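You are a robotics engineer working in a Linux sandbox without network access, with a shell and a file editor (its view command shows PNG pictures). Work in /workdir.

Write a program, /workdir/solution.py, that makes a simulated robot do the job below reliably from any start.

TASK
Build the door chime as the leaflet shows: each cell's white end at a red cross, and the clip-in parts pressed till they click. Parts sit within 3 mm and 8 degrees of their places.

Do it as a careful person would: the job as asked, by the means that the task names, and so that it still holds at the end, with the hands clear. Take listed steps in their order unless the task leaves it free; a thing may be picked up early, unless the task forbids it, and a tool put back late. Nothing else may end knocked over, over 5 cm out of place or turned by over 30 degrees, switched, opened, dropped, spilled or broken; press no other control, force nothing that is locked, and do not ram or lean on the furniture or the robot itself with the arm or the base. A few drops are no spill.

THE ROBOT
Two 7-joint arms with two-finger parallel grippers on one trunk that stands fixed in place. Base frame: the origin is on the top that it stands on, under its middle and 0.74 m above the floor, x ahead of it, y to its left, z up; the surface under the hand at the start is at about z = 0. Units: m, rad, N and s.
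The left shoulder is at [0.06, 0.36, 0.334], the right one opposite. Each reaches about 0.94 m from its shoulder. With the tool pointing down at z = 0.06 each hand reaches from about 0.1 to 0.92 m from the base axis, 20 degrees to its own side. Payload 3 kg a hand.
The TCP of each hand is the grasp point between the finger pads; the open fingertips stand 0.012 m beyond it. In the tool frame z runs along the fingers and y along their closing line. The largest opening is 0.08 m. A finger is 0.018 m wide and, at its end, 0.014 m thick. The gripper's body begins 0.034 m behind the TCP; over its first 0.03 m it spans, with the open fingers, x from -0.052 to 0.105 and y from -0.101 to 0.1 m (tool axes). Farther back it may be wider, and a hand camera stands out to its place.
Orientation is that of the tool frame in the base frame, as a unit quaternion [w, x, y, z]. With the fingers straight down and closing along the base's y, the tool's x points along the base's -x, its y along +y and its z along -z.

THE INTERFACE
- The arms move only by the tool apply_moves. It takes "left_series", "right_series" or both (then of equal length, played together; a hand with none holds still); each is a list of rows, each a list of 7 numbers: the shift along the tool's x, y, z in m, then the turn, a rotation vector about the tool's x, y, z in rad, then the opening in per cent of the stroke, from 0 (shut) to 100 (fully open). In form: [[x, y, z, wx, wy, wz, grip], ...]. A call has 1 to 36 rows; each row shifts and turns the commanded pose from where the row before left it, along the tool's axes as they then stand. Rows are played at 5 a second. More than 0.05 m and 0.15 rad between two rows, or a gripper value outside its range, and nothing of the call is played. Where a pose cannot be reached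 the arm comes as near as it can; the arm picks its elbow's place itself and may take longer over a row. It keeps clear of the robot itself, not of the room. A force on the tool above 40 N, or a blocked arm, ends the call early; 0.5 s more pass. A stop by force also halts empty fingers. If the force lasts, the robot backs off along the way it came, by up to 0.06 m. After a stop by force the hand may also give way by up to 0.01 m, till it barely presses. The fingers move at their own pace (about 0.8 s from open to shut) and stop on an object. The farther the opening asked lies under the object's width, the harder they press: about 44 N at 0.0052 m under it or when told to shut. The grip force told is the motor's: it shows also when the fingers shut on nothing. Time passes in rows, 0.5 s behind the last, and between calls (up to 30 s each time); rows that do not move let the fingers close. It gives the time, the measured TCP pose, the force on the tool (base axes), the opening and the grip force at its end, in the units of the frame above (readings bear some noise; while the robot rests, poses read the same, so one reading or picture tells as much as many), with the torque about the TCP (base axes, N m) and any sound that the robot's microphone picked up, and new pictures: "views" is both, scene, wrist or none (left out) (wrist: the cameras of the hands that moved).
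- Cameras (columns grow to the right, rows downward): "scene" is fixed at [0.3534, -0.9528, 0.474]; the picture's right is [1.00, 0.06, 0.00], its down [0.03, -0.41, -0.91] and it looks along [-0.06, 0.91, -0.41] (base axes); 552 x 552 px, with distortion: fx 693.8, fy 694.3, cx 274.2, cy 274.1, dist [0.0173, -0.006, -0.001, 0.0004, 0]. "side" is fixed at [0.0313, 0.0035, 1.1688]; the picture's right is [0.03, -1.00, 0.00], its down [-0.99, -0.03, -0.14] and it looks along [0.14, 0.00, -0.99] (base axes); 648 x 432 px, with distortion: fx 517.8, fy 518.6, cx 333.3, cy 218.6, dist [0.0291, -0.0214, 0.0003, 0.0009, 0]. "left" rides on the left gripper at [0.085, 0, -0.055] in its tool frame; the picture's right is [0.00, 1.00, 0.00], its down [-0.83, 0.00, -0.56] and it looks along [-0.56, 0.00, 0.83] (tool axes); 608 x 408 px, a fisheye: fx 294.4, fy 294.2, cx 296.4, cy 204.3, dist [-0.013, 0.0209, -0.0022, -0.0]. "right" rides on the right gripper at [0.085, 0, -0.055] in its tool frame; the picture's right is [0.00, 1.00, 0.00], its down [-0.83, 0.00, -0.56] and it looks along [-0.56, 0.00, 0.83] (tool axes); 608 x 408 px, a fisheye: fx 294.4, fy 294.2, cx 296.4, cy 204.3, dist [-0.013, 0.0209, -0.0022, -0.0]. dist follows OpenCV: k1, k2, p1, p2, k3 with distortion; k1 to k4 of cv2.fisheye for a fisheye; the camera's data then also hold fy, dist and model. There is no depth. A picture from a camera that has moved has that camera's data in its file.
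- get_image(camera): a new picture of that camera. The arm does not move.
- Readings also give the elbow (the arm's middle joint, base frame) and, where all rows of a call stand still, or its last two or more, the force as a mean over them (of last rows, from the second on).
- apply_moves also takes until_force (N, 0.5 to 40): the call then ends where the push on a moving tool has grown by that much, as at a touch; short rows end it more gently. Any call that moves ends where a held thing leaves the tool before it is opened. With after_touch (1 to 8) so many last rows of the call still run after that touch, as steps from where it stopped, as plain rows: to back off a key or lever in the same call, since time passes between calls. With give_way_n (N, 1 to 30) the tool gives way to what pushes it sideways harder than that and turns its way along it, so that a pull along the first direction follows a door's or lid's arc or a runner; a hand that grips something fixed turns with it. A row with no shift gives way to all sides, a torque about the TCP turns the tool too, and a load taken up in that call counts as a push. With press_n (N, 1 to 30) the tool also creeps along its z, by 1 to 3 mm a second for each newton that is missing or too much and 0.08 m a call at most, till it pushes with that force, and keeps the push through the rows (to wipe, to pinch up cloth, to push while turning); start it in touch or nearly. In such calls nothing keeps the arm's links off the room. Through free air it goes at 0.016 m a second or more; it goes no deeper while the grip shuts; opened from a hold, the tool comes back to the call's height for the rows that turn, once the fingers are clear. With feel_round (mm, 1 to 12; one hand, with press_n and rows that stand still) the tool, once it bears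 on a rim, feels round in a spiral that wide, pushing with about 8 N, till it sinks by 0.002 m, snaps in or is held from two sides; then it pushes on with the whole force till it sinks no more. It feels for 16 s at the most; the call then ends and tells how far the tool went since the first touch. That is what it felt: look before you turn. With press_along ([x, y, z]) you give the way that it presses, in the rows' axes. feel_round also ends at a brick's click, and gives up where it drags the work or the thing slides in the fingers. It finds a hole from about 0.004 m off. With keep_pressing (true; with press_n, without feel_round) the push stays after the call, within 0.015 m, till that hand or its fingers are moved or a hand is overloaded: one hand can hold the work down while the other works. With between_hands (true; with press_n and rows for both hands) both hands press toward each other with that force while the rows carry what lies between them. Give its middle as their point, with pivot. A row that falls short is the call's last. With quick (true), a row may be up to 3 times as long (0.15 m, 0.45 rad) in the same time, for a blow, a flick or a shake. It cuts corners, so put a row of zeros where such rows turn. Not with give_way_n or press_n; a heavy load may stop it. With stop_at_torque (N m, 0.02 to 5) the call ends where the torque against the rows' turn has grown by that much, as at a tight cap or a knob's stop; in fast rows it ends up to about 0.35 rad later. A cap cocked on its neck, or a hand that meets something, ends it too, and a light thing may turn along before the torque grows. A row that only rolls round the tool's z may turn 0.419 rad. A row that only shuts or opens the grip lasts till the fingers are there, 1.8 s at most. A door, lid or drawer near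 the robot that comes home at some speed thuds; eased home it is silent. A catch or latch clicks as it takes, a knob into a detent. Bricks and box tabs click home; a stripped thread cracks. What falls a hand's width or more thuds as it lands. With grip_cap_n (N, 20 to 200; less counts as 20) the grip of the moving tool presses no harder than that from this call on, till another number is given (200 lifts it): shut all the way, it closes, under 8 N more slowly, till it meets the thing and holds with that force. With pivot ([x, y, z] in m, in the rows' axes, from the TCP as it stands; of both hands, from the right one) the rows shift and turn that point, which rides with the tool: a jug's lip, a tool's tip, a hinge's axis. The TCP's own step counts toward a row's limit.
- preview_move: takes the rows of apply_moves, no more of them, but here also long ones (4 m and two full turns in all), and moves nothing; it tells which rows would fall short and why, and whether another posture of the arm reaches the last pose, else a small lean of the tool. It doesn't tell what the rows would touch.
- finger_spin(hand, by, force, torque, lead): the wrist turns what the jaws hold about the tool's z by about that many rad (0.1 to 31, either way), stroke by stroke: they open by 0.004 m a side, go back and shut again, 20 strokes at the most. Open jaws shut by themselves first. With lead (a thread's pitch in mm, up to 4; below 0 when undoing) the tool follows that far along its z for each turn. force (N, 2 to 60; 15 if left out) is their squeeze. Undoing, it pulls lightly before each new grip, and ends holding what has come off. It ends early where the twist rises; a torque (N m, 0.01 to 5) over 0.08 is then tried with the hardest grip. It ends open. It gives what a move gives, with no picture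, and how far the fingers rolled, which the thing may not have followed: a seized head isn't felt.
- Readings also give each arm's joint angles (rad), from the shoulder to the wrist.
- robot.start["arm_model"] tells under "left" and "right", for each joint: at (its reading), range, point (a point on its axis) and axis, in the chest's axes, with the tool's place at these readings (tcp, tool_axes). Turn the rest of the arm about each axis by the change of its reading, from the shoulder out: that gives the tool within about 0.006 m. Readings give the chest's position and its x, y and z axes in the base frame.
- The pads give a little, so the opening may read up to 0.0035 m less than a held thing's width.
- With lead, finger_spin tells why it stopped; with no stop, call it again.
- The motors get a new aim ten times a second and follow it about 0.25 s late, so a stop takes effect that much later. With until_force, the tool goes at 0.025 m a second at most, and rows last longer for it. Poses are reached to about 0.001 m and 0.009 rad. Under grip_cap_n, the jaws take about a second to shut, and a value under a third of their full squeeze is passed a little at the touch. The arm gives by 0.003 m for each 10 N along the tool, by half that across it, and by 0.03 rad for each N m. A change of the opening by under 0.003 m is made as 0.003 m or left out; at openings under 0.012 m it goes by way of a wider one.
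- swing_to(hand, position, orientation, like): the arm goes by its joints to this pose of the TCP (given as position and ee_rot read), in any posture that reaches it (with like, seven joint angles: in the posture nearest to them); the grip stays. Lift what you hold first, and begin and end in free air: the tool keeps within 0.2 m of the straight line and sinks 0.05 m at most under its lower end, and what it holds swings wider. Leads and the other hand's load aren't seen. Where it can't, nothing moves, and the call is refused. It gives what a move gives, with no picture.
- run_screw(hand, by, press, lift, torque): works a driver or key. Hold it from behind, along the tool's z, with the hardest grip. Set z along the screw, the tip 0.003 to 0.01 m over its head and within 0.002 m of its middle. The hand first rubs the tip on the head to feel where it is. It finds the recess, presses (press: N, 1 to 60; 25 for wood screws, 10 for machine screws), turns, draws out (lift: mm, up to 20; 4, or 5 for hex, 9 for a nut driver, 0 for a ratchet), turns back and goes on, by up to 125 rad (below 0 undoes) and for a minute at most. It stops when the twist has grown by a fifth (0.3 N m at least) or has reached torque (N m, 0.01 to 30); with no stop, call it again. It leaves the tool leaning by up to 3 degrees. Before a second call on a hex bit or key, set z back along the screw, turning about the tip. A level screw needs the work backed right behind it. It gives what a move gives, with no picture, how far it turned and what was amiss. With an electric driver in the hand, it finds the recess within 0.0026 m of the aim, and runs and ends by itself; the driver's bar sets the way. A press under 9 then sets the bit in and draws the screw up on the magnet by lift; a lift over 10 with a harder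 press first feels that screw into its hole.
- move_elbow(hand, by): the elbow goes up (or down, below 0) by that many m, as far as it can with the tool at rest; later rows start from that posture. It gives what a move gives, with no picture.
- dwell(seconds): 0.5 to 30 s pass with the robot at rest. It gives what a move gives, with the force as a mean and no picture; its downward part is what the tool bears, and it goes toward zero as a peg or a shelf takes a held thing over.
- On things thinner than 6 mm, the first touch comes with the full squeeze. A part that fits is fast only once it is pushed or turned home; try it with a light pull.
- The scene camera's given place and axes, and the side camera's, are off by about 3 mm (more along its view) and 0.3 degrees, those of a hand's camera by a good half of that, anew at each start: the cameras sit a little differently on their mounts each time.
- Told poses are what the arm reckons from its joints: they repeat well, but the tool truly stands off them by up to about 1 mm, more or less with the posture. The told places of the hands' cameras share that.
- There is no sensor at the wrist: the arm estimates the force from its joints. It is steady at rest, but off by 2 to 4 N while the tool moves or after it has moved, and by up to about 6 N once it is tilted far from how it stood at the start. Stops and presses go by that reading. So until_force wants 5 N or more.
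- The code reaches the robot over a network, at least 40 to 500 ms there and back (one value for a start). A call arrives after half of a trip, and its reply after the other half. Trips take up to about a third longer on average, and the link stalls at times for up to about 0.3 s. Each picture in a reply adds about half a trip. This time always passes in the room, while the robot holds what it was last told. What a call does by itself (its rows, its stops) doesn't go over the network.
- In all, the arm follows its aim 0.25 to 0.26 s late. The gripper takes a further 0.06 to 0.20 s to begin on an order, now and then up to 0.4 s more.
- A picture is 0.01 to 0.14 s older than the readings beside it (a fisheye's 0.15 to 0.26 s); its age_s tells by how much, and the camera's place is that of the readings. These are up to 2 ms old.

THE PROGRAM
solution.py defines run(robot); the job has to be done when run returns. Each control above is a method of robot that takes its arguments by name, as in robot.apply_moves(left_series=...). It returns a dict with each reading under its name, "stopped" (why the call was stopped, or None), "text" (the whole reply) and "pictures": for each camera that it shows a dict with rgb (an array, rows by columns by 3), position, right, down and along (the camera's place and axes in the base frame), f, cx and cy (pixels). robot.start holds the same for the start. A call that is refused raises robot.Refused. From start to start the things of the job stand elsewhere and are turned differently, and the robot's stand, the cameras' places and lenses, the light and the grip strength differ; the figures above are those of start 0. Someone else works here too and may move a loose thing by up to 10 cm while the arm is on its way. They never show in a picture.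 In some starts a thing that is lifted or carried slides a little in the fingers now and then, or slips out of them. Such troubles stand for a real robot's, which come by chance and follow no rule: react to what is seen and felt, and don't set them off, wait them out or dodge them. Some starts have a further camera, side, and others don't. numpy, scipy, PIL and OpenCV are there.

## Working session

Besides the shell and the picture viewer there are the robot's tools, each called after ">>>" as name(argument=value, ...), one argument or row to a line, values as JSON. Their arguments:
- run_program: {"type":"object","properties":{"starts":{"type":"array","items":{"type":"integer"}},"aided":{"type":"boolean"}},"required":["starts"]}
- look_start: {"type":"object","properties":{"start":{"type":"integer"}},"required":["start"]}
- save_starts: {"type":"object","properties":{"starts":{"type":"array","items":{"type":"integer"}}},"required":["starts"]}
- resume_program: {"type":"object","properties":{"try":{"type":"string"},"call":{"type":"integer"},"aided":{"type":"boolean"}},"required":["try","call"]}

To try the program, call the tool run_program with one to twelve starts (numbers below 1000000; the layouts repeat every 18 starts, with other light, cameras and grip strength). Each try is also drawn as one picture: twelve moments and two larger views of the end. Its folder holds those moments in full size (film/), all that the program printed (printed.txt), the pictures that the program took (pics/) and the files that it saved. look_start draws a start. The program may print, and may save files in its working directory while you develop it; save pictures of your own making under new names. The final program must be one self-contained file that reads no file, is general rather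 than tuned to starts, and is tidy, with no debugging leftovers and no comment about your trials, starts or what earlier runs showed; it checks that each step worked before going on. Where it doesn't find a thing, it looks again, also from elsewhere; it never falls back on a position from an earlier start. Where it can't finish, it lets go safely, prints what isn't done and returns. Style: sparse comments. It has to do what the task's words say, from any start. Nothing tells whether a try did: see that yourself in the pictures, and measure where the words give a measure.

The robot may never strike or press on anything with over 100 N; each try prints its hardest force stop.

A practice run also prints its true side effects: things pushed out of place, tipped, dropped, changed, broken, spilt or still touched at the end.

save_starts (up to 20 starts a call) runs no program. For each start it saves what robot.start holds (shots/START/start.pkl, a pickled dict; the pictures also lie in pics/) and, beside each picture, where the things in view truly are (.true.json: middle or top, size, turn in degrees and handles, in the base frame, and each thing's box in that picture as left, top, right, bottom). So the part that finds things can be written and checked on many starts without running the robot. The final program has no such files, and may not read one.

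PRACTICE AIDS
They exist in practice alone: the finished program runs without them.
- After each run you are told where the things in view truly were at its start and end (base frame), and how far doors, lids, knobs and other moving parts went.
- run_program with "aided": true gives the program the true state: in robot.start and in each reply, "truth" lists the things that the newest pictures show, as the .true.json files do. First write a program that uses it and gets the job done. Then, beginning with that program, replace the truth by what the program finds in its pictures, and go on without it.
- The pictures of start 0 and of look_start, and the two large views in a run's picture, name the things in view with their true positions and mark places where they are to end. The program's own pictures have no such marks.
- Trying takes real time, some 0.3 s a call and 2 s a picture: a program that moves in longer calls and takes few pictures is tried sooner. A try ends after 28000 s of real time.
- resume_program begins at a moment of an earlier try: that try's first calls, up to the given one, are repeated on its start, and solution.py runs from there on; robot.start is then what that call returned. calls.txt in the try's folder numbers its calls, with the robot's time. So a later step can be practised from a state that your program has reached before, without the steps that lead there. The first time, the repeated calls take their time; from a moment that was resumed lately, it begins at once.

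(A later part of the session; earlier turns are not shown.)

View /workdir/v/a.png

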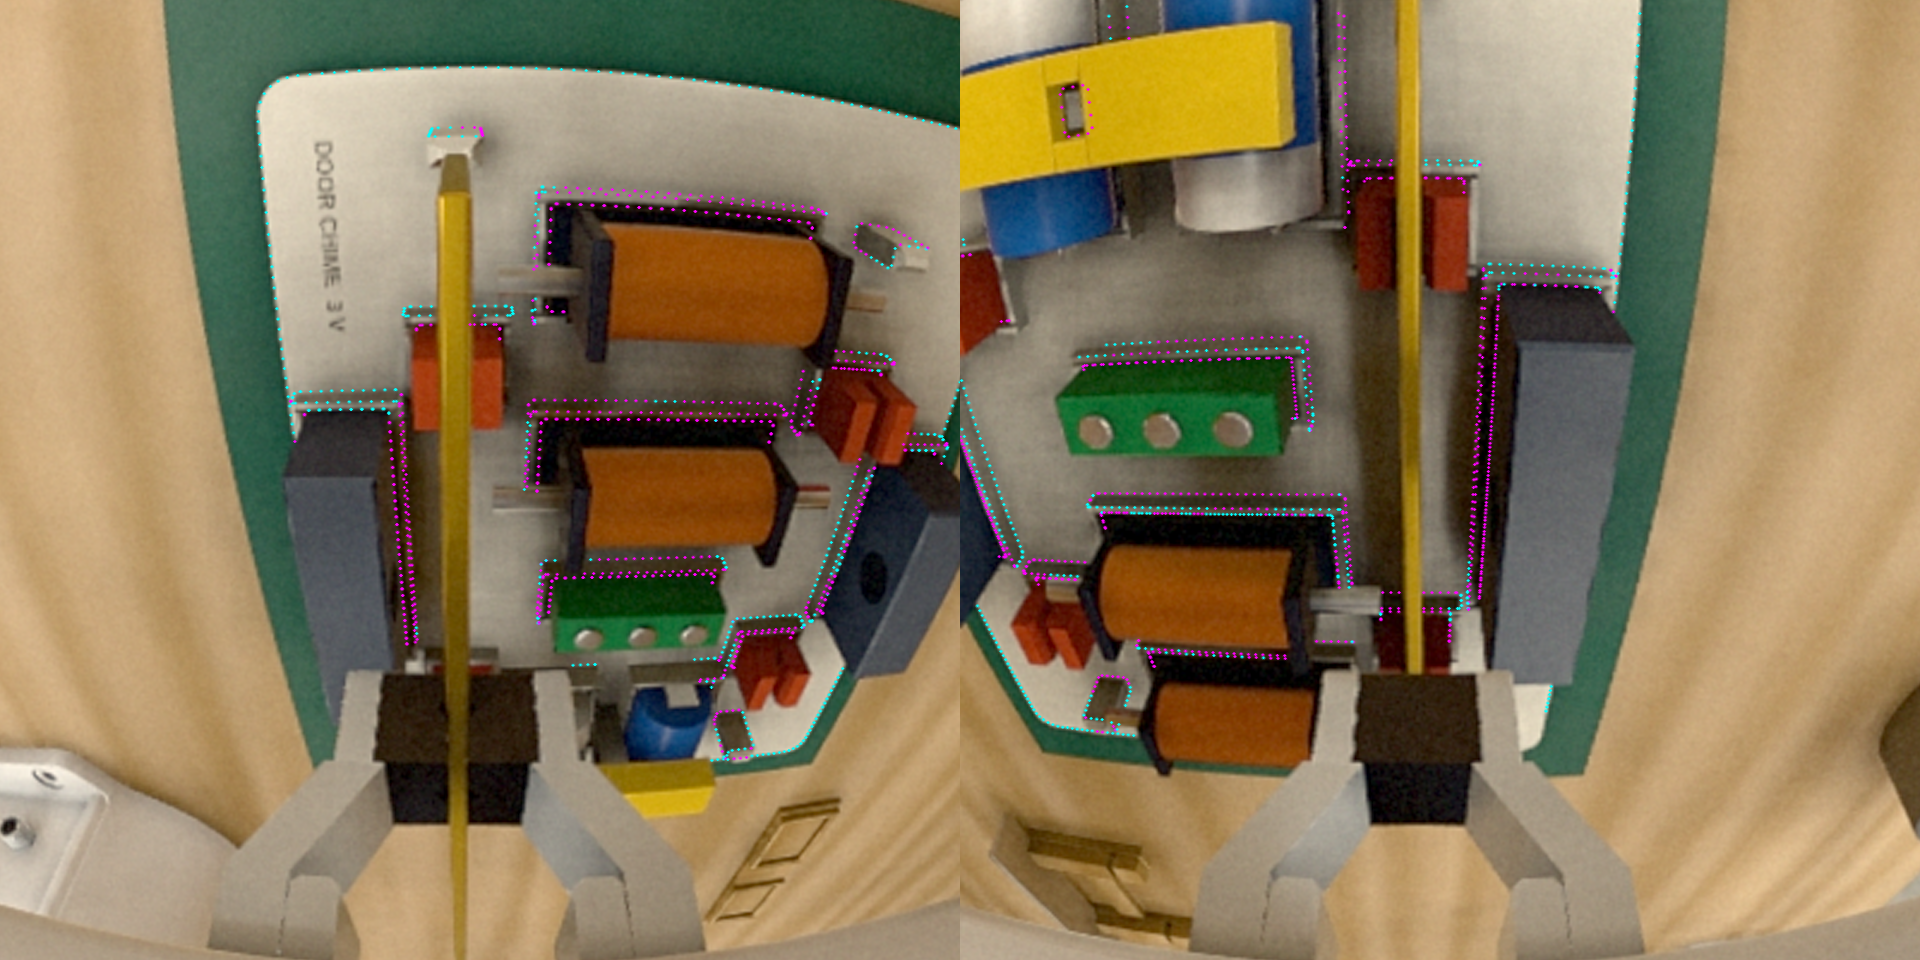

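```bash
cd /workdir; export OMP_NUM_THREADS=1; cp -r src src_bak3; mkdir -p /tmp/frozen; cat > x.py <<'E'
from picks import *
P=picks(['runs/017_start%d'%s for s in (36,38)])
ims=[]
for kind in (COIL,TERMINAL,CELL,STRAP):
  for p in [p for p in P if p['kind'] is kind and p['plate']][::2][:1]:
    k,a,g,pose,others=setup(p)
    w=V(p,p['plate'][0]); rel=inverse(g.tool)@pose
    ims+=overlay(g,k.shape,[pose],others,2.4,(200,200))[:]
save('v/a.png',grid(ims,4))
E
python x.py
```

```text
(no output)
```

View /workdir/v/a.png

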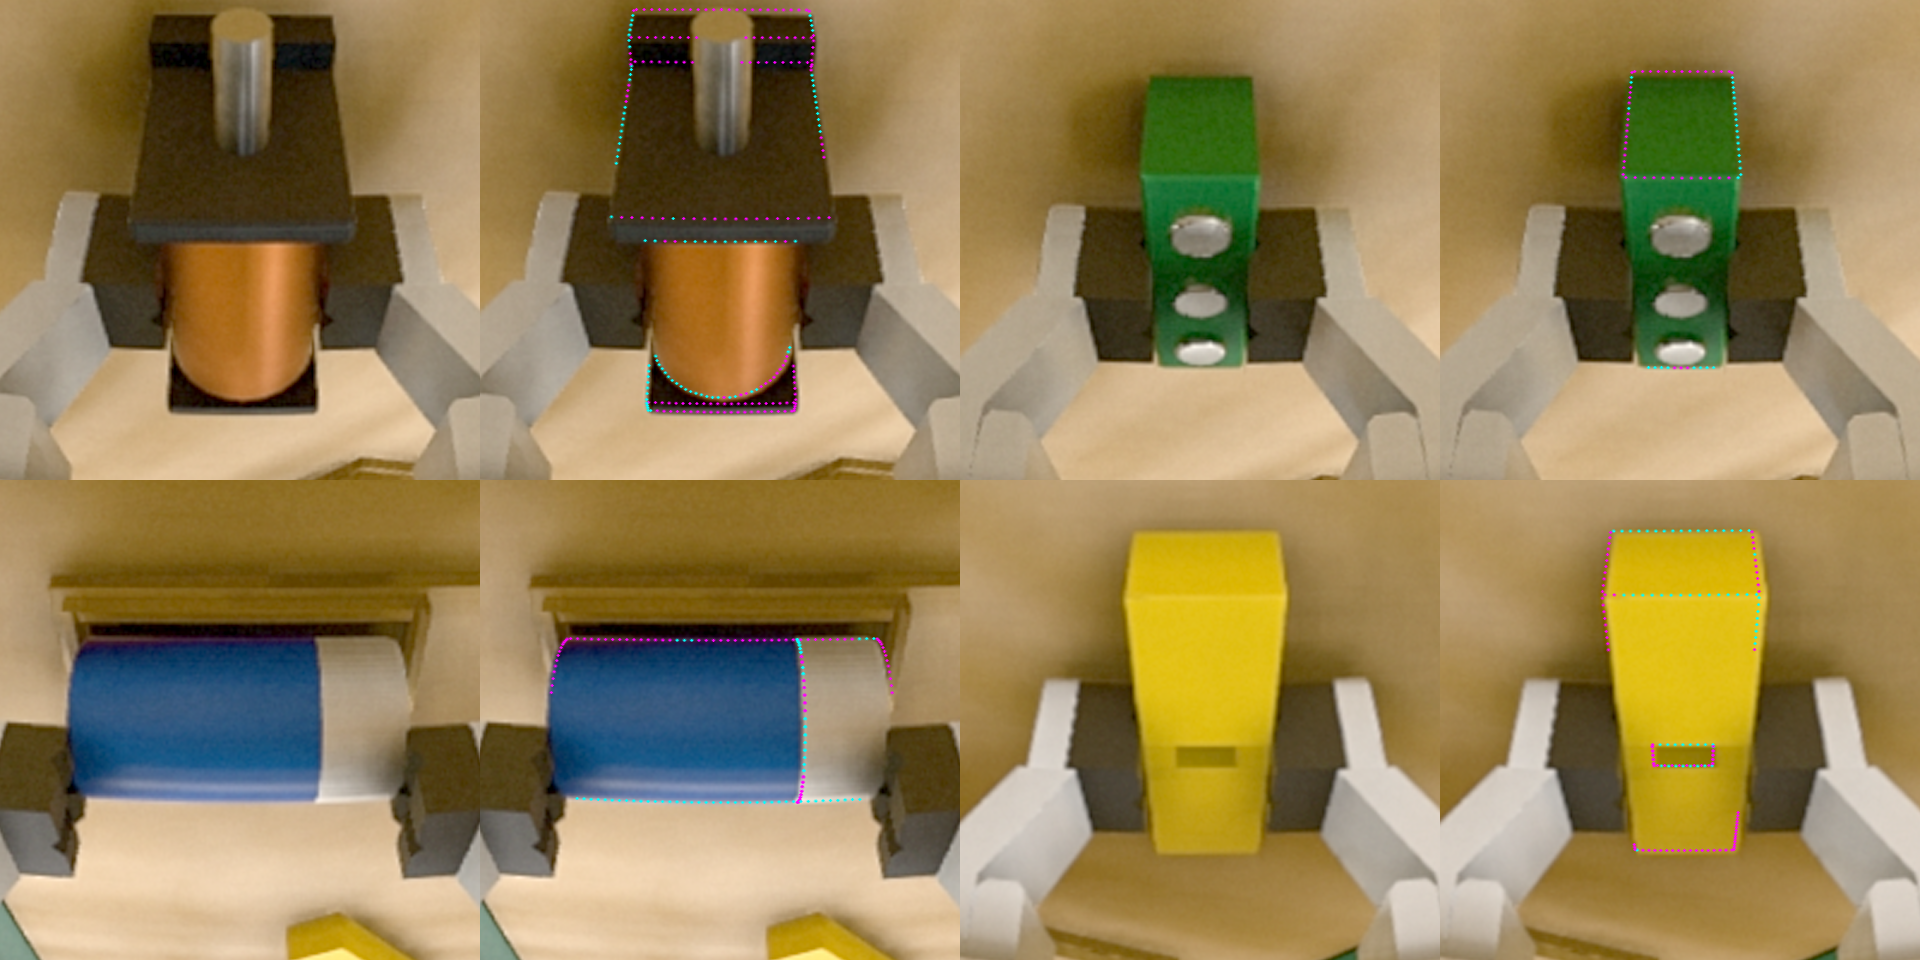

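```bash
cd /workdir; export OMP_NUM_THREADS=1; pkill -f "xargs -P 1"; pkill -f fake.py; cat /tmp/o1.txt; python - <<'E'
import re
def sub(f,a,b,n=1):
    s=open(f).read(); assert s.count(a)>=1,(f,a); open(f,'w').write(s.replace(a,b) if n==0 else s.replace(a,b,n))
sub('src/a_geom.py','''    """A rigid thing made of prisms."""

    def __init__(self, prisms):
        self.prisms = prisms
''','''    """A rigid thing made of prisms, whose edges are cut off by the bevel (mm)."""

    def __init__(self, prisms, bevel=0.0):
        self.prisms, self.bevel = prisms, bevel * MM
''')
sub('src/c_view.py','''        points = points + across @ pose[:3, :3] * BEVEL * (1.0 * met_a - met_b)[:, None]
''','''        inward = across @ pose[:3, :3] * (1.0 * met_a - met_b)[:, None]
        points = points + inward * (BEVEL + shape.bevel * np.median(np.abs(inward), 1))[:, None]
''')
sub('src/c_view.py','np.where(self.fold, 0.5, 1)','np.where(self.fold, FOLD, 1)')
sub('src/c_view.py','FIXED = 1e-6\n','FIXED = 1e-6\nFOLD = 0.5\n')
E
cat > cal.py <<'E'
from picks import *
import pickle,sys
RUNS=['runs/017_start%d'%s for s in (36,37,38,39)]
P=[p for p in picks(RUNS) if p['kind'] not in BARS]
cache={}
def measure(p):
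    if id(p) not in cache: cache[id(p)]=setup(p)+(V(p,p['plate'][0]) if p['plate'] else None,)
    k,a,g,pose,others,w=cache[id(p)]
    loc,q=fit([a],k.shape,pose,others,ON_TABLE,(4,2,2))
    if k is CELL: pass
    free,_=fit([a],k.shape,loc,others,(8*MM,8*MM,8*MM,FIXED,FIXED,0.2),(3,2))
    rel=inverse(g.tool)@loc
    sig=(2*MM,0.5*MM,FIXED,FIXED,FIXED,0.01)
    hg,qg=fit([g],k.shape,loc,others,sig,(6,3,2),g.tool[:3,:3]); hg=inverse(g.tool)@hg
    out=[(free[2,3]-loc[2,3])*1e3,(hg[0,3]-rel[0,3])*1e3,np.nan,q,qg,np.nan]
    if w is not None:
        hw,qw=fit([w],k.shape,w.tool@hg,scene_of(w),sig,(6,3,2),w.tool[:3,:3]); out[2]=((inverse(w.tool)@hw)[0,3]-hg[0,3])*1e3; out[5]=qw
    return out
def stats(kinds,label):
    r=np.array([measure(p) for p in P if p['kind'] in kinds])
    med=np.nanmedian(r,0); mad=np.nanmedian(np.abs(r-med),0)*1.48
    print('%-28s n%d  freez %5.2f±%.2f  grip-hover %5.2f±%.2f  plate-grip %5.2f±%.2f  q %.2f %.2f %.2f'%(label,len(r),med[0],mad[0],med[1],mad[1],med[2],mad[2],*med[3:]),flush=True)
    return r
if __name__=='__main__':
  for kinds in ([MOUNT],[SHORT_RESONATOR,LONG_RESONATOR],[COIL],[TERMINAL],[STRAP],[CELL]):
    for B,b,F in ((0.2,0,0.5),(0,0,0.5),(0,0.5,0.5),(0,0.9,0.5),(0,0.9,0.05)):
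        S.BEVEL=B*MM; S.FOLD=F
        for k in kinds: k.shape.bevel=b*MM
        stats(kinds,'%s B%.1f b%.1f F%.2f'%(kinds[0].name[:10],B,b,F))
E
time python cal.py
```

```text
[0] The door chime is built.
[0] RESULT 0 - 0 seated 14 clock 1195 real 150 {'preview': 1, 'COLLISION': 1, '[v': 113}
[1] The door chime is built.
[1] RESULT 1 - 0 seated 14 clock 929 real 126 {'[v': 106}
bar mount B0.2 b0.0 F0.50    n16  freez  2.73±0.29  grip-hover -0.75±0.54  plate-grip  0.03±0.16  q 0.91 0.97 0.96
bar mount B0.0 b0.0 F0.50    n16  freez  0.24±0.33  grip-hover -0.73±0.53  plate-grip -0.13±0.14  q 0.99 0.89 0.95
bar mount B0.0 b0.5 F0.50    n16  freez  1.49±0.26  grip-hover -0.65±0.53  plate-grip  0.11±0.20  q 0.96 0.89 0.94
bar mount B0.0 b0.9 F0.50    n16  freez  2.59±0.31  grip-hover -0.48±0.56  plate-grip  0.04±0.26  q 0.86 0.61 0.67
bar mount B0.0 b0.9 F0.05    n16  freez  2.86±0.41  grip-hover -0.48±0.45  plate-grip  0.11±0.39  q 0.87 0.61 0.67
short reso B0.2 b0.0 F0.50   n12  freez  0.31±0.45  grip-hover -0.75±0.67  plate-grip  1.05±0.59  q 0.92 0.78 0.83
short reso B0.0 b0.0 F0.50   n12  freez -1.06±0.58  grip-hover -0.47±0.87  plate-grip  0.36±0.55  q 0.91 0.80 0.87
short reso B0.0 b0.5 F0.50   n12  freez -0.38±0.63  grip-hover -0.59±0.45  plate-grip  0.55±0.59  q 0.92 0.81 0.87
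short reso B0.0 b0.9 F0.50   n12  freez  0.16±0.62  grip-hover -0.15±0.51  plate-grip  0.28±0.53  q 0.99 0.81 0.84
short reso B0.0 b0.9 F0.05   n12  freez  0.08±0.56  grip-hover -0.07±0.45  plate-grip  0.70±0.77  q 1.00 0.81 0.85
coil B0.2 b0.0 F0.50         n10  freez  0.88±0.34  grip-hover -0.45±0.21  plate-grip  0.02±0.03  q 0.89 0.63 0.63
coil B0.0 b0.0 F0.50         n10  freez  0.01±0.46  grip-hover -0.52±0.21  plate-grip  0.00±0.04  q 0.92 0.87 0.85
coil B0.0 b0.5 F0.50         n10  freez  0.57±0.44  grip-hover -0.39±0.28  plate-grip  0.03±0.06  q 0.91 0.71 0.73
coil B0.0 b0.9 F0.50         n10  freez  0.99±0.44  grip-hover -0.48±0.31  plate-grip  0.08±0.10  q 0.84 0.57 0.67
coil B0.0 b0.9 F0.05         n10  freez  0.96±0.51  grip-hover -0.41±0.33  plate-grip -0.01±0.05  q 0.84 0.62 0.67
terminal b B0.2 b0.0 F0.50   n4  freez  3.60±0.76  grip-hover -0.53±0.04  plate-grip -0.00±0.04  q 0.96 0.63 0.62
terminal b B0.0 b0.0 F0.50   n4  freez -0.37±0.37  grip-hover -0.64±0.17  plate-grip -0.01±0.01  q 0.91 0.81 0.84
terminal b B0.0 b0.5 F0.50   n4  freez  0.39±0.25  grip-hover -0.25±0.06  plate-grip -0.02±0.02  q 0.98 0.88 0.90
terminal b B0.0 b0.9 F0.50   n4  freez  1.24±0.27  grip-hover  0.06±0.02  plate-grip -0.05±0.04  q 0.97 0.76 0.87
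terminal b B0.0 b0.9 F0.05   n4  freez  1.20±0.23  grip-hover  0.03±0.02  plate-grip  0.01±0.01  q 0.99 0.75 0.87
strap B0.2 b0.0 F0.50        n5  freez  0.89±0.62  grip-hover  0.14±0.55  plate-grip -0.01±0.19  q 0.58 0.45 0.68
strap B0.0 b0.0 F0.50        n5  freez -0.14±0.43  grip-hover  0.11±0.66  plate-grip -0.01±0.12  q 0.56 0.43 0.79
strap B0.0 b0.5 F0.50        n5  freez  0.50±0.56  grip-hover  0.27±0.59  plate-grip -0.07±0.10  q 0.57 0.43 0.69
strap B0.0 b0.9 F0.50        n5  freez  0.92±0.65  grip-hover  0.43±0.69  plate-grip  0.20±0.32  q 0.58 0.44 0.69
strap B0.0 b0.9 F0.05        n5  freez  0.98±0.66  grip-hover  0.47±0.19  plate-grip  0.14±0.31  q 0.58 0.45 0.69
cell B0.2 b0.0 F0.50         n8  freez -0.55±0.44  grip-hover -0.45±0.24  plate-grip  0.04±0.27  q 0.86 0.67 0.91
cell B0.0 b0.0 F0.50         n8  freez -1.53±0.54  grip-hover -0.40±0.30  plate-grip -0.34±0.26  q 0.75 0.65 0.86
cell B0.0 b0.5 F0.50         n8  freez -0.67±0.51  grip-hover -0.47±0.11  plate-grip  0.31±0.39  q 0.87 0.66 0.92
cell B0.0 b0.9 F0.50         n8  freez -0.06±0.43  grip-hover -0.65±0.11  plate-grip  0.89±0.14  q 0.88 0.65 0.83
cell B0.0 b0.9 F0.05         n8  freez -0.06±0.43  grip-hover -0.65±0.11  plate-grip  0.90±0.11  q 0.88 0.65 0.83
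real	0m46.586s
user	0m41.313s
sys	0m4.939s
```

```bash
cd /workdir; export OMP_NUM_THREADS=1; cat > ed.py <<'E'
def sub(f,a,b,n=1):
    f='/workdir/src/'+f; s=open(f).read(); assert s.count(a)>=1,(f,a); open(f,'w').write(s.replace(a,b) if n==0 else s.replace(a,b,n))
E
python - <<'E'
from ed import sub
sub('c_view.py','''        inward = across @ pose[:3, :3] * (1.0 * met_a - met_b)[:, None]
        points = points + inward * (BEVEL + shape.bevel * np.median(np.abs(inward), 1))[:, None]
''','''        inward = across @ pose[:3, :3] * (1.0 * met_a - met_b)[:, None]
        points = points + inward * shape.bevel * np.median(np.abs(inward), 1, keepdims=True)
''')
sub('b_models.py','BEVEL = 0.2 * MM\n','')
sub('b_models.py','seat_grip, reversible=True, clips=True, let_go=0.0):','seat_grip, bevel=0.0, reversible=True, clips=True, let_go=0.0):')
sub('b_models.py','name, Shape(prisms), PAINTS','name, Shape(prisms, bevel), PAINTS')
sub('b_models.py','(EY, EZ, EX, -EZ), (1, 26))','(EY, EZ, EX, -EZ), (1, 26), 0.85)')
sub('b_models.py','(EX, EZ, -EZ, EY), (0, 20.5))','(EX, EZ, -EZ, EY), (0, 20.5), 0.5)')
sub('b_models.py','(0, 32), reversible','(0, 32), 0.5, reversible')
E
cat > x.py <<'E'
from cal import *
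for p in P:
    r=measure(p); k,a,g,pose,others,w=cache[id(p)]
    d=step_between(a.tool,g.tool); d[:3]=g.tool[:3,:3].T@d[:3]; d[3:]=g.tool[:3,:3].T@d[3:]
    print(p['run'][-2:],a.d['side'][0],'%-10s'%k.name[:10],p['loc'],'freez %5.2f g-h %5.2f p-g %5.2f'%tuple(r[:3]),mm(d),(g.tool[:2,3]*1e3).round(),'hd %4.0f'%(heading(g.tool)/DEG),p['push'])
E
python x.py
```

```text
36 r coil       19 freez -0.44 g-h -0.98 p-g  0.03 [  0.9  -0.9  50.1 |  -0.3  -0.3  -0.0] [ 491. -420.] hd  120 [1.2]
36 r coil       25 freez -0.05 g-h -0.60 p-g  0.05 [  0.4   1.1  50.3 |  -0.0   0.4   0.6] [ 469. -481.] hd  120 [1.3]
36 r terminal b 34 freez  0.15 g-h -0.38 p-g -0.04 [  0.7  -3.0  48.6 |  -0.3   0.3  -0.5] [ 492. -420.] hd  120 [2.3]
36 r cell       38 freez -0.66 g-h  0.00 p-g -0.04 [  0.4   0.1  49.7 |   0.5   0.2   0.7] [ 372. -196.] hd  179 [-0.3]
36 r cell       42 freez -1.07 g-h -0.48 p-g  0.37 [  0.1   0.3  49.7 |   0.3  -0.5   0.1] [ 371. -283.] hd  180 [-0.3]
36 l strap      50 freez -0.08 g-h -0.34 p-g  0.08 [ -0.9   0.6  49.6 |   0.0  -0.8   0.6] [ 235. -232.] hd   33 [1.1]
36 r long reson 64 freez  0.07 g-h  0.48 p-g  0.00 [  1.4  -0.2  50.2 |  -0.0   0.0   0.6] [ 492. -421.] hd  150 [6.6, 6.8, 6.6, 6.2, 6.0, 6.5]
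36 r long reson 78 freez  0.05 g-h  0.73 p-g -0.01 [  0.6  -0.8  48.8 |   0.0   0.1   0.0] [ 490. -419.] hd  -30 [4.0, 0.6]
36 r short reso 98 freez -0.26 g-h -0.16 p-g -0.05 [  2.3   0.4  50.3 |   0.0   0.6   1.1] [ 492. -422.] hd  149 [-0.4]
36 r bar mount  106 freez  0.16 g-h -0.81 p-g -0.03 [  0.1   0.3  50.3 |   0.0   0.0   0.0] [ 490. -419.] hd  150 [1.1]
36 l bar mount  114 freez  0.31 g-h -1.36 p-g  0.00 [  1.1  -0.1  50.9 |   0.5   0.4  -0.5] [447. 543.] hd  -60 [2.9, 1.5]
36 l bar mount  123 freez  0.43 g-h -0.47 p-g -0.15 [ -0.5   0.2  50.1 |  -0.0   0.2  -0.9] [451. 541.] hd  -59 [3.8, 1.3]
36 l bar mount  132 freez -0.08 g-h -1.55 p-g -0.11 [  0.6  -0.9  50.3 |   0.4   0.3  -0.1] [448. 543.] hd  -60 [4.7, 3.6, 0.2]
37 l coil       17 freez -0.82 g-h  0.13 p-g -0.60 [  0.5   1.8  49.7 |   0.0   0.0   0.0] [ 469. -261.] hd   60 [2.3]
37 l coil       25 freez  0.03 g-h -0.24 p-g -0.18 [  1.0  -0.5  49.9 |  -1.1  -0.2   0.7] [210. -60.] hd  180 [0.2]
37 l terminal b 31 freez  0.53 g-h -0.19 p-g  0.00 [ -2.7   1.6  49.4 |   0.1   0.6   0.0] [189. -61.] hd -180 [0.1]
37 l cell       35 freez -1.82 g-h -0.08 p-g  0.08 [  0.8   0.5  50.9 |   0.6  -0.2   0.1] [472.   4.] hd  180 [-0.4]
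37 l cell       39 freez -1.42 g-h -0.53 p-g  0.10 [ -0.2   0.2  49.9 |   0.1  -0.5   0.9] [472. -82.] hd  179 [-0.1]
37 l strap      45 freez -1.21 g-h  0.87 p-g -0.01 [ -2.3   0.8  51.0 |  -1.7  -0.6   0.1] [554. -81.] hd    3 [1.7]
37 l long reson 53 freez  0.07 g-h -0.59 p-g   nan [ -0.5   0.9  50.6 |  -0.7   0.4   0.7] [169. 779.] hd  120 []
37 l long reson 60 freez  0.75 g-h  0.04 p-g  0.78 [ -0.2  -0.4  50.1 |   0.3   0.1   0.2] [171. 780.] hd  119 [0.7]
37 l short reso 66 freez -0.67 g-h -0.21 p-g  1.12 [ -0.4   0.5  50.3 |  -0.4  -0.2   0.5] [191. 759.] hd -120 []
37 l short reso 73 freez  0.11 g-h -0.53 p-g  0.13 [  0.4  -0.5  51.0 |  -0.1  -0.1  -0.4] [188. 760.] hd   61 [3.4]
37 l bar mount  81 freez -0.35 g-h -0.03 p-g -0.84 [  0.3   0.2  50.8 |  -0.2   0.7  -0.0] [190. -60.] hd  -90 [4.0]
37 l bar mount  89 freez -0.37 g-h -0.48 p-g -0.01 [  0.3   0.9  51.0 |  -0.0   0.6   0.5] [187. 759.] hd   30 [3.4]
37 l bar mount  95 freez -0.06 g-h -0.77 p-g -0.25 [ -1.4  -0.2  50.4 |   0.0  -0.0   0.6] [288. 720.] hd -150 [3.1]
37 l bar mount  103 freez  0.10 g-h -0.66 p-g -0.14 [ -0.4   0.6  49.8 |  -0.0   0.5   0.5] [326. 699.] hd   30 [4.4]
38 r coil       19 freez  0.54 g-h -0.54 p-g  0.01 [ -1.0   0.7  50.9 |   0.1   0.4   0.3] [ 369. -660.] hd  120 [2.3]
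38 r coil       26 freez  0.22 g-h -0.32 p-g -0.00 [  0.5   0.3  49.6 |  -0.2  -0.6  -0.7] [ 369. -662.] hd  -30 [-0.2]
38 r terminal b 34 freez  0.59 g-h -0.27 p-g -0.03 [ -0.6   1.7  50.6 |  -0.4  -0.2   0.0] [ 390. -639.] hd   30 [0.6]
38 r cell       38 freez -0.67 g-h -0.56 p-g  1.05 [ -0.4   1.6  49.9 |   0.6   0.1   0.0] [ 422. -433.] hd  179 [1.6]
38 r cell       42 freez -0.07 g-h -0.18 p-g  0.79 [  1.3   0.3  50.1 |   0.0   0.5   0.3] [ 422. -347.] hd  179 [8.5, 8.4, 0.0]
38 r strap      53 freez  0.21 g-h  0.11 p-g  2.33 [  0.5  -0.3  50.7 |   0.5   0.1  -0.0] [ 467. -487.] hd -179 []
38 r strap      59 freez -0.44 g-h -0.52 p-g -0.09 [ -0.7   1.2  48.4 |   0.0   0.0   0.0] [ 465. -488.] hd -179 [1.7]
38 l long reson 75 freez -0.39 g-h -0.11 p-g  0.24 [ -0.0   0.3  47.7 |   0.2   0.4   0.0] [528. 357.] hd  152 [5.8, 6.0, 6.5, 1.5]
38 r short reso 91 freez  0.73 g-h -0.27 p-g  0.95 [  0.7   1.2  50.6 |   0.0   0.0   0.3] [111. 140.] hd  -91 [-0.1]
38 r bar mount  99 freez  0.17 g-h -1.07 p-g -0.07 [  0.2   0.2  50.4 |   0.5   0.1  -0.0] [ 410. -620.] hd  -60 [4.2]
38 r bar mount  116 freez  0.43 g-h -0.69 p-g -0.33 [  0.7  -1.0  50.0 |   0.6   0.1   1.1] [290.  96.] hd   89 [2.0]
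38 r bar mount  124 freez  0.49 g-h -0.05 p-g -0.12 [ -0.0  -0.4  50.0 |   0.0   0.0   0.0] [190. 139.] hd  -30 [1.2]
38 r bar mount  132 freez  0.43 g-h  0.06 p-g -0.21 [ -1.1  -0.4  51.6 |  -0.1  -0.4   0.5] [188. 141.] hd  -30 [4.7, 4.2, 1.4]
39 r coil       17 freez  0.43 g-h -0.49 p-g   nan [  0.7  -0.4  50.6 |   0.1   0.0   0.6] [ 470. -501.] hd   -0 []
39 r coil       35 freez -0.52 g-h -1.19 p-g  0.02 [  1.6   2.4  49.8 |  -0.0  -0.5   0.4] [ 451. -539.] hd  -60 [1.1]
39 r coil       41 freez  0.17 g-h -0.48 p-g   nan [  0.2   0.3  50.1 |  -0.4   0.6   0.9] [ 470. -500.] hd   30 []
39 r coil       47 freez -0.00 g-h -0.57 p-g -0.02 [  0.3   0.2  50.2 |  -0.5   0.2  -0.1] [ 470. -500.] hd    0 [0.2]
39 r terminal b 54 freez  0.25 g-h -0.22 p-g -0.02 [ -0.7   0.0  49.4 |   0.0   0.5   0.0] [ 469. -461.] hd  -60 [1.3]
39 r cell       58 freez -0.55 g-h -0.48 p-g  0.26 [  0.1   1.1  50.6 |   0.2   0.6  -0.0] [ 472. -283.] hd  180 [-0.6]
39 r cell       62 freez -0.39 g-h -0.47 p-g  0.60 [  0.8   0.7  50.1 |   0.0  -0.1  -0.5] [ 472. -196.] hd  180 [-0.1]
39 r strap      66 freez -0.14 g-h  0.28 p-g -0.07 [  1.2   0.4  50.0 |   0.3  -0.5   0.3] [ 309. -184.] hd    0 [0.9]
39 r long reson 79 freez  0.40 g-h -0.74 p-g  0.78 [  1.8   0.5  49.6 |   0.2  -0.6  -0.6] [ 470. -479.] hd  -90 [1.4]
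39 l short reso 87 freez  0.81 g-h -0.53 p-g  0.79 [  1.1   0.3  49.4 |  -0.5   0.2   2.1] [450. 539.] hd  178 []
39 l short reso 95 freez  0.71 g-h  0.25 p-g -0.07 [  0.8   0.6  49.8 |   0.0   0.0   0.0] [448. 539.] hd   -2 [1.3]
39 l bar mount  104 freez  0.09 g-h -0.10 p-g  0.42 [  0.2  -0.5  51.2 |  -0.1   0.1   0.0] [450. 540.] hd   60 [5.3, 5.3, 6.0, 4.2, 5.1, 6.2]
39 l bar mount  116 freez  0.49 g-h -1.10 p-g -0.14 [ -0.6  -0.1  49.8 |   0.3   0.3  -0.5] [450. 539.] hd   60 [0.2]
39 l bar mount  124 freez  0.62 g-h -0.98 p-g  0.00 [  1.2   1.0  50.6 |  -0.6  -0.2   0.6] [449. 537.] hd   90 [3.9, 0.6]
39 l bar mount  131 freez  0.80 g-h -1.18 p-g -0.15 [ -0.5   0.6  49.9 |   0.2  -0.0  -0.7] [450. 540.] hd   61 [4.3, 0.8]
```

```bash
cd /workdir; export OMP_NUM_THREADS=1; cat > gt.py <<'E'
from cal import *
def vec(l): 
    w=re.search(r'\[(.*) mm \| (.*) deg\]',l); return np.r_[np.array(w.group(1).split(),float)*MM,np.array(w.group(2).split(),float)*DEG]
def pushes(p):
    """actual tool poses at the in-grip pushes"""
    L=open(p['run']+'/log.txt').read().split('\n'); out=[]
    for n,i in enumerate(p['plate']):
        j=next(k for k,l in enumerate(L) if '[v%03d]'%i in l); w=V(p,i); nx=V(p,i+1); hold=None; ps=[]
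        for l in L[j+1:]:
            if '[v' in l: break
            if ' hold ' in l: hold=nudged(w.d['held'][1],vec(l))
            if ' push ' in l: ps.append((int(l.split()[2]),vec(l)))
        if not ps: continue
        k=p['kind']; guess=inverse(nx.d['plate'])@w.tool@hold
        seat=min((pl@t for kk,pl in STEPS if kk is k for t in k.twins),key=lambda s:np.linalg.norm(s[:2,3]-guess[:2,3])+gap(s,guess)[1])
        home=nx.d['plate']@frame(RETRIES[n])@seat@inverse(hold)
        out.append((w,nx.d['plate'],seat,hold,[(f,nudged(home,s),s[2]) for f,s in ps]))
    return out
def ests(p):
    if id(p) not in cache: measure(p)
    k,a,g,pose,others,w=cache[id(p)]
    loc,q=fit([a],k.shape,pose,others,ON_TABLE,(4,2,2))
    sig=(2*MM,0.5*MM,FIXED,FIXED,FIXED,0.01)
    hg,qg=fit([g],k.shape,loc,others,sig,(6,3,2),g.tool[:3,:3])
    return inverse(g.tool)@loc,inverse(g.tool)@hg
def platefit(w,k,hold,sigma=NEARLY_STILL):
    return fit([w],PLATE,w.d['plate'],scene_of(w)[1:]+[(k.shape,w.tool@hold)],sigma,(5,3,2))[0]
if __name__=='__main__':
  R=[]
  for p in P:
    if not p['plate']: continue
    h,g=ests(p); k=p['kind']
    for w,plate,seat,hold,ps in pushes(p):
        pl=platefit(w,k,hold); pl[2,3]=PLATE_TOP
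        for f,tool,z in ps:
            true=inverse(tool)@pl@seat
            e=[(true[0,3]-x[0,3])*1e3 for x in (h,g)]+[(true[1,3]-hold[1,3])*1e3]
            print(p['run'][-2:],'%-10s'%k.name[:10],p['loc'],'P%d z %4.1f'%(f,z*1e3),'hover %5.2f grip %5.2f y %5.2f'%tuple(e), 'IN' if z<2.5*MM else '')
            if z<2.5*MM: R.append(e); break
  R=np.array(R); print(R.mean(0),R.std(0))
E
python gt.py
```

```text
36 coil       19 P15 z  1.2 hover -1.52 grip -0.54 y  0.31 IN
36 coil       25 P15 z  1.3 hover -0.25 grip  0.35 y  0.67 IN
36 terminal b 34 P15 z  2.3 hover -0.24 grip  0.14 y  0.30 IN
36 cell       38 P15 z -0.3 hover -0.34 grip -0.35 y  0.28 IN
36 cell       42 P15 z -0.3 hover  0.29 grip  0.78 y -0.05 IN
36 strap      50 P15 z  1.1 hover -0.25 grip  0.09 y -0.22 IN
36 long reson 64 P15 z  6.6 hover  1.30 grip  0.82 y  0.58 
36 long reson 64 P15 z  6.8 hover  2.05 grip  1.57 y  0.53 
36 long reson 64 P15 z  6.6 hover  1.07 grip  0.59 y  1.52 
36 long reson 64 P15 z  6.2 hover  3.36 grip  2.88 y -1.65 
36 long reson 64 P15 z  6.0 hover  1.05 grip  0.56 y -1.20 
36 long reson 64 P15 z  6.5 hover  3.40 grip  2.92 y  1.20 
36 long reson 78 P15 z  4.0 hover -0.25 grip -0.97 y  0.28 
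36 short reso 98 P15 z -0.4 hover -0.40 grip -0.24 y  0.60 IN
36 bar mount  106 P15 z  1.1 hover -0.50 grip  0.31 y  0.18 IN
36 bar mount  114 P15 z  2.9 hover  0.20 grip  1.56 y -0.22 
36 bar mount  114 P26 z  3.9 hover -1.50 grip -0.14 y  0.39 
36 bar mount  114 P37 z  3.3 hover -1.07 grip  0.29 y  0.24 
36 bar mount  123 P15 z  3.8 hover -0.18 grip  0.30 y -0.29 
36 bar mount  123 P26 z  4.0 hover -0.48 grip -0.01 y  0.56 
36 bar mount  123 P37 z  3.7 hover -0.52 grip -0.04 y -0.44 
36 bar mount  132 P15 z  4.7 hover -1.91 grip -0.36 y -0.10 
36 bar mount  132 P15 z  3.6 hover -0.86 grip  0.68 y  0.01 
36 bar mount  132 P26 z  3.5 hover -1.41 grip  0.14 y -0.82 
36 bar mount  132 P37 z  3.3 hover -1.55 grip  0.00 y -0.27 
37 coil       17 P15 z  2.3 hover  0.00 grip -0.13 y -0.15 IN
37 coil       25 P15 z  0.2 hover -0.28 grip -0.04 y  0.64 IN
37 terminal b 31 P15 z  0.1 hover -0.35 grip -0.15 y  0.40 IN
37 cell       35 P15 z -0.4 hover -1.10 grip -1.02 y  0.06 IN
37 cell       39 P15 z -0.1 hover -0.78 grip -0.24 y  0.50 IN
37 strap      45 P15 z  1.7 hover  0.28 grip -0.59 y -0.42 IN
37 long reson 60 P15 z  0.7 hover  0.53 grip  0.48 y  0.40 IN
37 short reso 73 P15 z  3.4 hover -0.10 grip  0.43 y -0.19 
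37 short reso 73 P26 z -1.3 hover  0.02 grip  0.55 y -0.70 IN
37 bar mount  81 P15 z  4.0 hover -0.21 grip -0.18 y -0.51 
37 bar mount  81 P26 z  0.1 hover -0.43 grip -0.40 y -0.11 IN
37 bar mount  89 P15 z  3.4 hover -0.14 grip  0.34 y -0.71 
37 bar mount  89 P26 z -0.4 hover -0.18 grip  0.30 y -0.52 IN
37 bar mount  95 P15 z  3.1 hover -0.25 grip  0.51 y -0.08 
37 bar mount  95 P26 z -0.3 hover -0.25 grip  0.51 y  0.49 IN
37 bar mount  103 P15 z  4.4 hover -0.78 grip -0.12 y -0.03 
37 bar mount  103 P26 z  3.8 hover -0.30 grip  0.36 y -0.11 
37 bar mount  103 P37 z -0.4 hover -0.84 grip -0.18 y -0.26 IN
38 coil       19 P15 z  2.3 hover -0.07 grip  0.47 y -0.09 IN
38 coil       26 P15 z -0.2 hover  0.67 grip  0.99 y  0.17 IN
38 terminal b 34 P15 z  0.6 hover -0.74 grip -0.47 y  0.40 IN
38 cell       38 P15 z  1.6 hover  0.02 grip  0.58 y  0.34 IN
38 cell       42 P15 z  8.5 hover  0.11 grip  0.29 y -0.34 
38 cell       42 P15 z  8.4 hover  0.35 grip  0.52 y -0.90 
38 cell       42 P15 z  0.0 hover  1.40 grip  1.58 y  1.16 IN
38 strap      59 P15 z  1.7 hover  0.08 grip  0.59 y  0.16 IN
38 long reson 75 P15 z  5.8 hover -0.00 grip  0.11 y -0.01 
38 long reson 75 P15 z  6.0 hover  0.21 grip  0.32 y  0.09 
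38 long reson 75 P15 z  6.5 hover  1.11 grip  1.22 y -0.90 
38 long reson 75 P15 z  1.5 hover -1.59 grip -1.48 y  0.61 IN
38 short reso 91 P15 z -0.1 hover  0.24 grip  0.51 y  0.16 IN
38 bar mount  99 P15 z  4.2 hover -0.39 grip  0.68 y  0.19 
38 bar mount  99 P26 z  4.3 hover -1.25 grip -0.18 y  0.04 
38 bar mount  99 P37 z -0.4 hover -1.32 grip -0.25 y -0.50 IN
38 bar mount  116 P15 z  2.0 hover  0.05 grip  0.73 y -0.56 IN
38 bar mount  124 P15 z  1.2 hover  0.27 grip  0.32 y -0.40 IN
38 bar mount  132 P15 z  4.7 hover -1.06 grip -1.12 y -0.61 
38 bar mount  132 P15 z  4.2 hover -1.08 grip -1.14 y -0.07 
38 bar mount  132 P26 z  4.0 hover -1.06 grip -1.12 y -0.17 
38 bar mount  132 P37 z  2.9 hover -0.36 grip -0.42 y  0.58 
39 coil       35 P15 z  1.1 hover -1.54 grip -0.35 y -0.45 IN
39 coil       47 P15 z  0.2 hover -0.07 grip  0.50 y -0.34 IN
39 terminal b 54 P15 z  1.3 hover -0.37 grip -0.15 y -0.24 IN
39 cell       58 P15 z -0.6 hover -0.74 grip -0.27 y  0.20 IN
39 cell       62 P15 z -0.1 hover  0.84 grip  1.31 y -0.44 IN
39 strap      66 P15 z  0.9 hover  0.26 grip -0.02 y  0.31 IN
39 long reson 79 P15 z  1.4 hover -0.26 grip  0.48 y -1.10 IN
39 short reso 95 P15 z  1.3 hover  0.50 grip  0.26 y -0.46 IN
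39 bar mount  104 P15 z  5.3 hover -0.98 grip -0.88 y -0.73 
39 bar mount  104 P15 z  5.3 hover -0.79 grip -0.69 y -0.71 
39 bar mount  104 P15 z  6.0 hover -2.10 grip -2.00 y -1.11 
39 bar mount  104 P15 z  4.2 hover -0.29 grip -0.19 y  0.19 
39 bar mount  104 P26 z  4.5 hover -0.24 grip -0.14 y  0.59 
39 bar mount  104 P15 z  5.1 hover -0.17 grip -0.08 y -1.77 
39 bar mount  104 P15 z  6.2 hover -3.38 grip -3.28 y  0.34 
39 bar mount  116 P15 z  0.2 hover -0.57 grip  0.53 y -0.56 IN
39 bar mount  124 P15 z  3.9 hover -0.42 grip  0.56 y  0.24 
39 bar mount  124 P26 z  4.1 hover -1.63 grip -0.64 y  0.53 
39 bar mount  124 P37 z  3.2 hover -0.99 grip -0.01 y  0.06 
39 bar mount  131 P15 z  4.3 hover -1.28 grip -0.10 y -0.41 
39 bar mount  131 P26 z  3.7 hover -1.18 grip  0.01 y  0.54 
39 bar mount  131 P37 z  3.7 hover -0.92 grip  0.26 y -0.70 
[-0.24  0.14  0.02] [0.63 0.58 0.46]
```

```bash
cd /workdir; export OMP_NUM_THREADS=1; cat > exp/e10.py <<'E'

def again(arm):
    reply = arm.robot.get_image(camera=arm.side)
    picture = reply["pictures"][arm.side]
    return Arm.view(arm, reply)

_locate = Builder.locate
def _locate2(self, view, part):
    ok = _locate(self, view, part)
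    arm = min(self.arms, key=lambda arm: gap(arm.pose, view.tool)[0])
    keep = part.pose
    _locate(self, again(arm), part); part.pose = keep
    return ok
Builder.locate = _locate2

def _pick(self, arm, part, grip, exactly=False):
    _old_pick(self, arm, part, grip, exactly)
_old_pick = Builder.pick

def _insert(self, arm, move):
    part, kind = arm.held, arm.held.kind
    view = self.carry(arm, move.pose)
    self.measure_hold(arm, view); self.follow_plate(view); self.follow_plate(again(arm))
    hold = part.in_hand
    trials = [((2.5, 0), dict(press_n=9, feel_round=4)), ((-2.5, 0), dict(press_n=9, feel_round=4)), ((0, 2.5), dict(press_n=9, feel_round=4)),
              ((1.2, 0), dict(press_n=9, give_way_n=2)), ((-1.2, 0), dict(press_n=9, feel_round=2)), ((2.2, -2.2), dict(press_n=30, feel_round=5))]
    for (dx, dy), options in trials:
        home = self.plate @ move.seat @ inverse(hold)
        aim = home @ frame((dx * MM, dy * MM, 0))
        arm.lower(shifted(aim, 2 * MM * EZ), 7, 8 * MM)
        note('touch', dx, dy, step_between(np.eye(4), inverse(home) @ arm.pose))
        t = _clock[0]
        try:
            reply = arm.play([arm.pose] * (10 if 'give_way_n' in options else 2), **options)
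        except Trouble as trouble:
            note('refused', trouble); continue
        note('felt', options, _clock[0] - t, step_between(np.eye(4), inverse(home) @ arm.pose), reply['text'][:420].replace('\n', ' / '))
        if 'snap' in str(reply.get('heard')) or (dx, dy) == (2.2, -2.2):
            return 'snap' in str(reply.get('heard'))
        view = arm.rise(0.02, look=True)
        part.in_hand = hold
        self.measure_hold(arm, view); self.follow_plate(view)
Builder.insert = _insert
E
python mksub.py "{4:[8,6]}" && ./build.sh exp/log.py /tmp/sub.py exp/e10.py
```

```text
2047 solution.py
{0.5933: [8, 6]}
2090 solution.py
```

>>> run_program(
  starts=[4],
)

```text
start 4: the program ran to its end; ended at 414 s after 140 calls; force stops 2, the hardest at 40 N; side effects: none; picture: runs/020_start4/film.png
truly, at the start (base frame, m): long tone bar middle [0.45, 0.305, 0.019], turned -90.0 degrees; short tone bar middle [0.5, 0.305, 0.019], turned -90.0 degrees; chime cell middle [0.472, -0.197, 0.017], turned 180.0 degrees; chime cell middle [0.472, -0.283, 0.017], turned 180.0 degrees; bar mount middle [0.221, 0.345, 0.008], turned -92.0 degrees; bar mount middle [0.57, 0.258, 0.008], turned -90.0 degrees; bar mount middle [0.51, 0.084, 0.008], turned 43.0 degrees; bar mount middle [0.278, 0.19, 0.008], turned -163.0 degrees; long resonator middle [0.358, 0.392, 0.01], turned 165.0 degrees; short resonator middle [0.601, 0.323, 0.01], turned 104.0 degrees; striker coil middle [0.333, -0.215, 0.012], turned -62.0 degrees; striker coil middle [0.215, -0.37, 0.012], turned 2.0 degrees; terminal block middle [0.355, -0.413, 0.007], turned 111.0 degrees; cell strap middle [0.529, -0.159, 0.006], turned -168.0 degrees; door chime leaflet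 middle [0.68, -0.039, 0.133], turned -88.0 degrees; chime back plate middle [0.345, 0.02, 0.022], turned -90.0 degrees
truly, at the end (base frame, m): long tone bar middle [0.45, 0.305, 0.019], turned -90.0 degrees; short tone bar middle [0.5, 0.305, 0.019], turned -90.0 degrees; chime cell middle [0.472, -0.197, 0.017], turned 180.0 degrees; chime cell middle [0.472, -0.283, 0.017], turned 180.0 degrees; bar mount middle [0.221, 0.345, 0.008], turned -92.0 degrees; bar mount middle [0.57, 0.258, 0.008], turned -90.0 degrees; bar mount middle [0.51, 0.084, 0.008], turned 43.0 degrees; bar mount middle [0.298, -0.041, 0.019], turned -88.0 degrees; long resonator middle [0.269, 0.013, 0.024], turned -88.0 degrees; short resonator middle [0.601, 0.323, 0.01], turned 104.0 degrees; striker coil middle [0.333, -0.215, 0.012], turned -62.0 degrees; striker coil middle [0.215, -0.37, 0.012], turned 2.0 degrees; terminal block middle [0.355, -0.413, 0.007], turned 111.0 degrees; cell strap middle [0.529, -0.159, 0.006], turned -168.0 degrees
no way for the left arm; trying again
```

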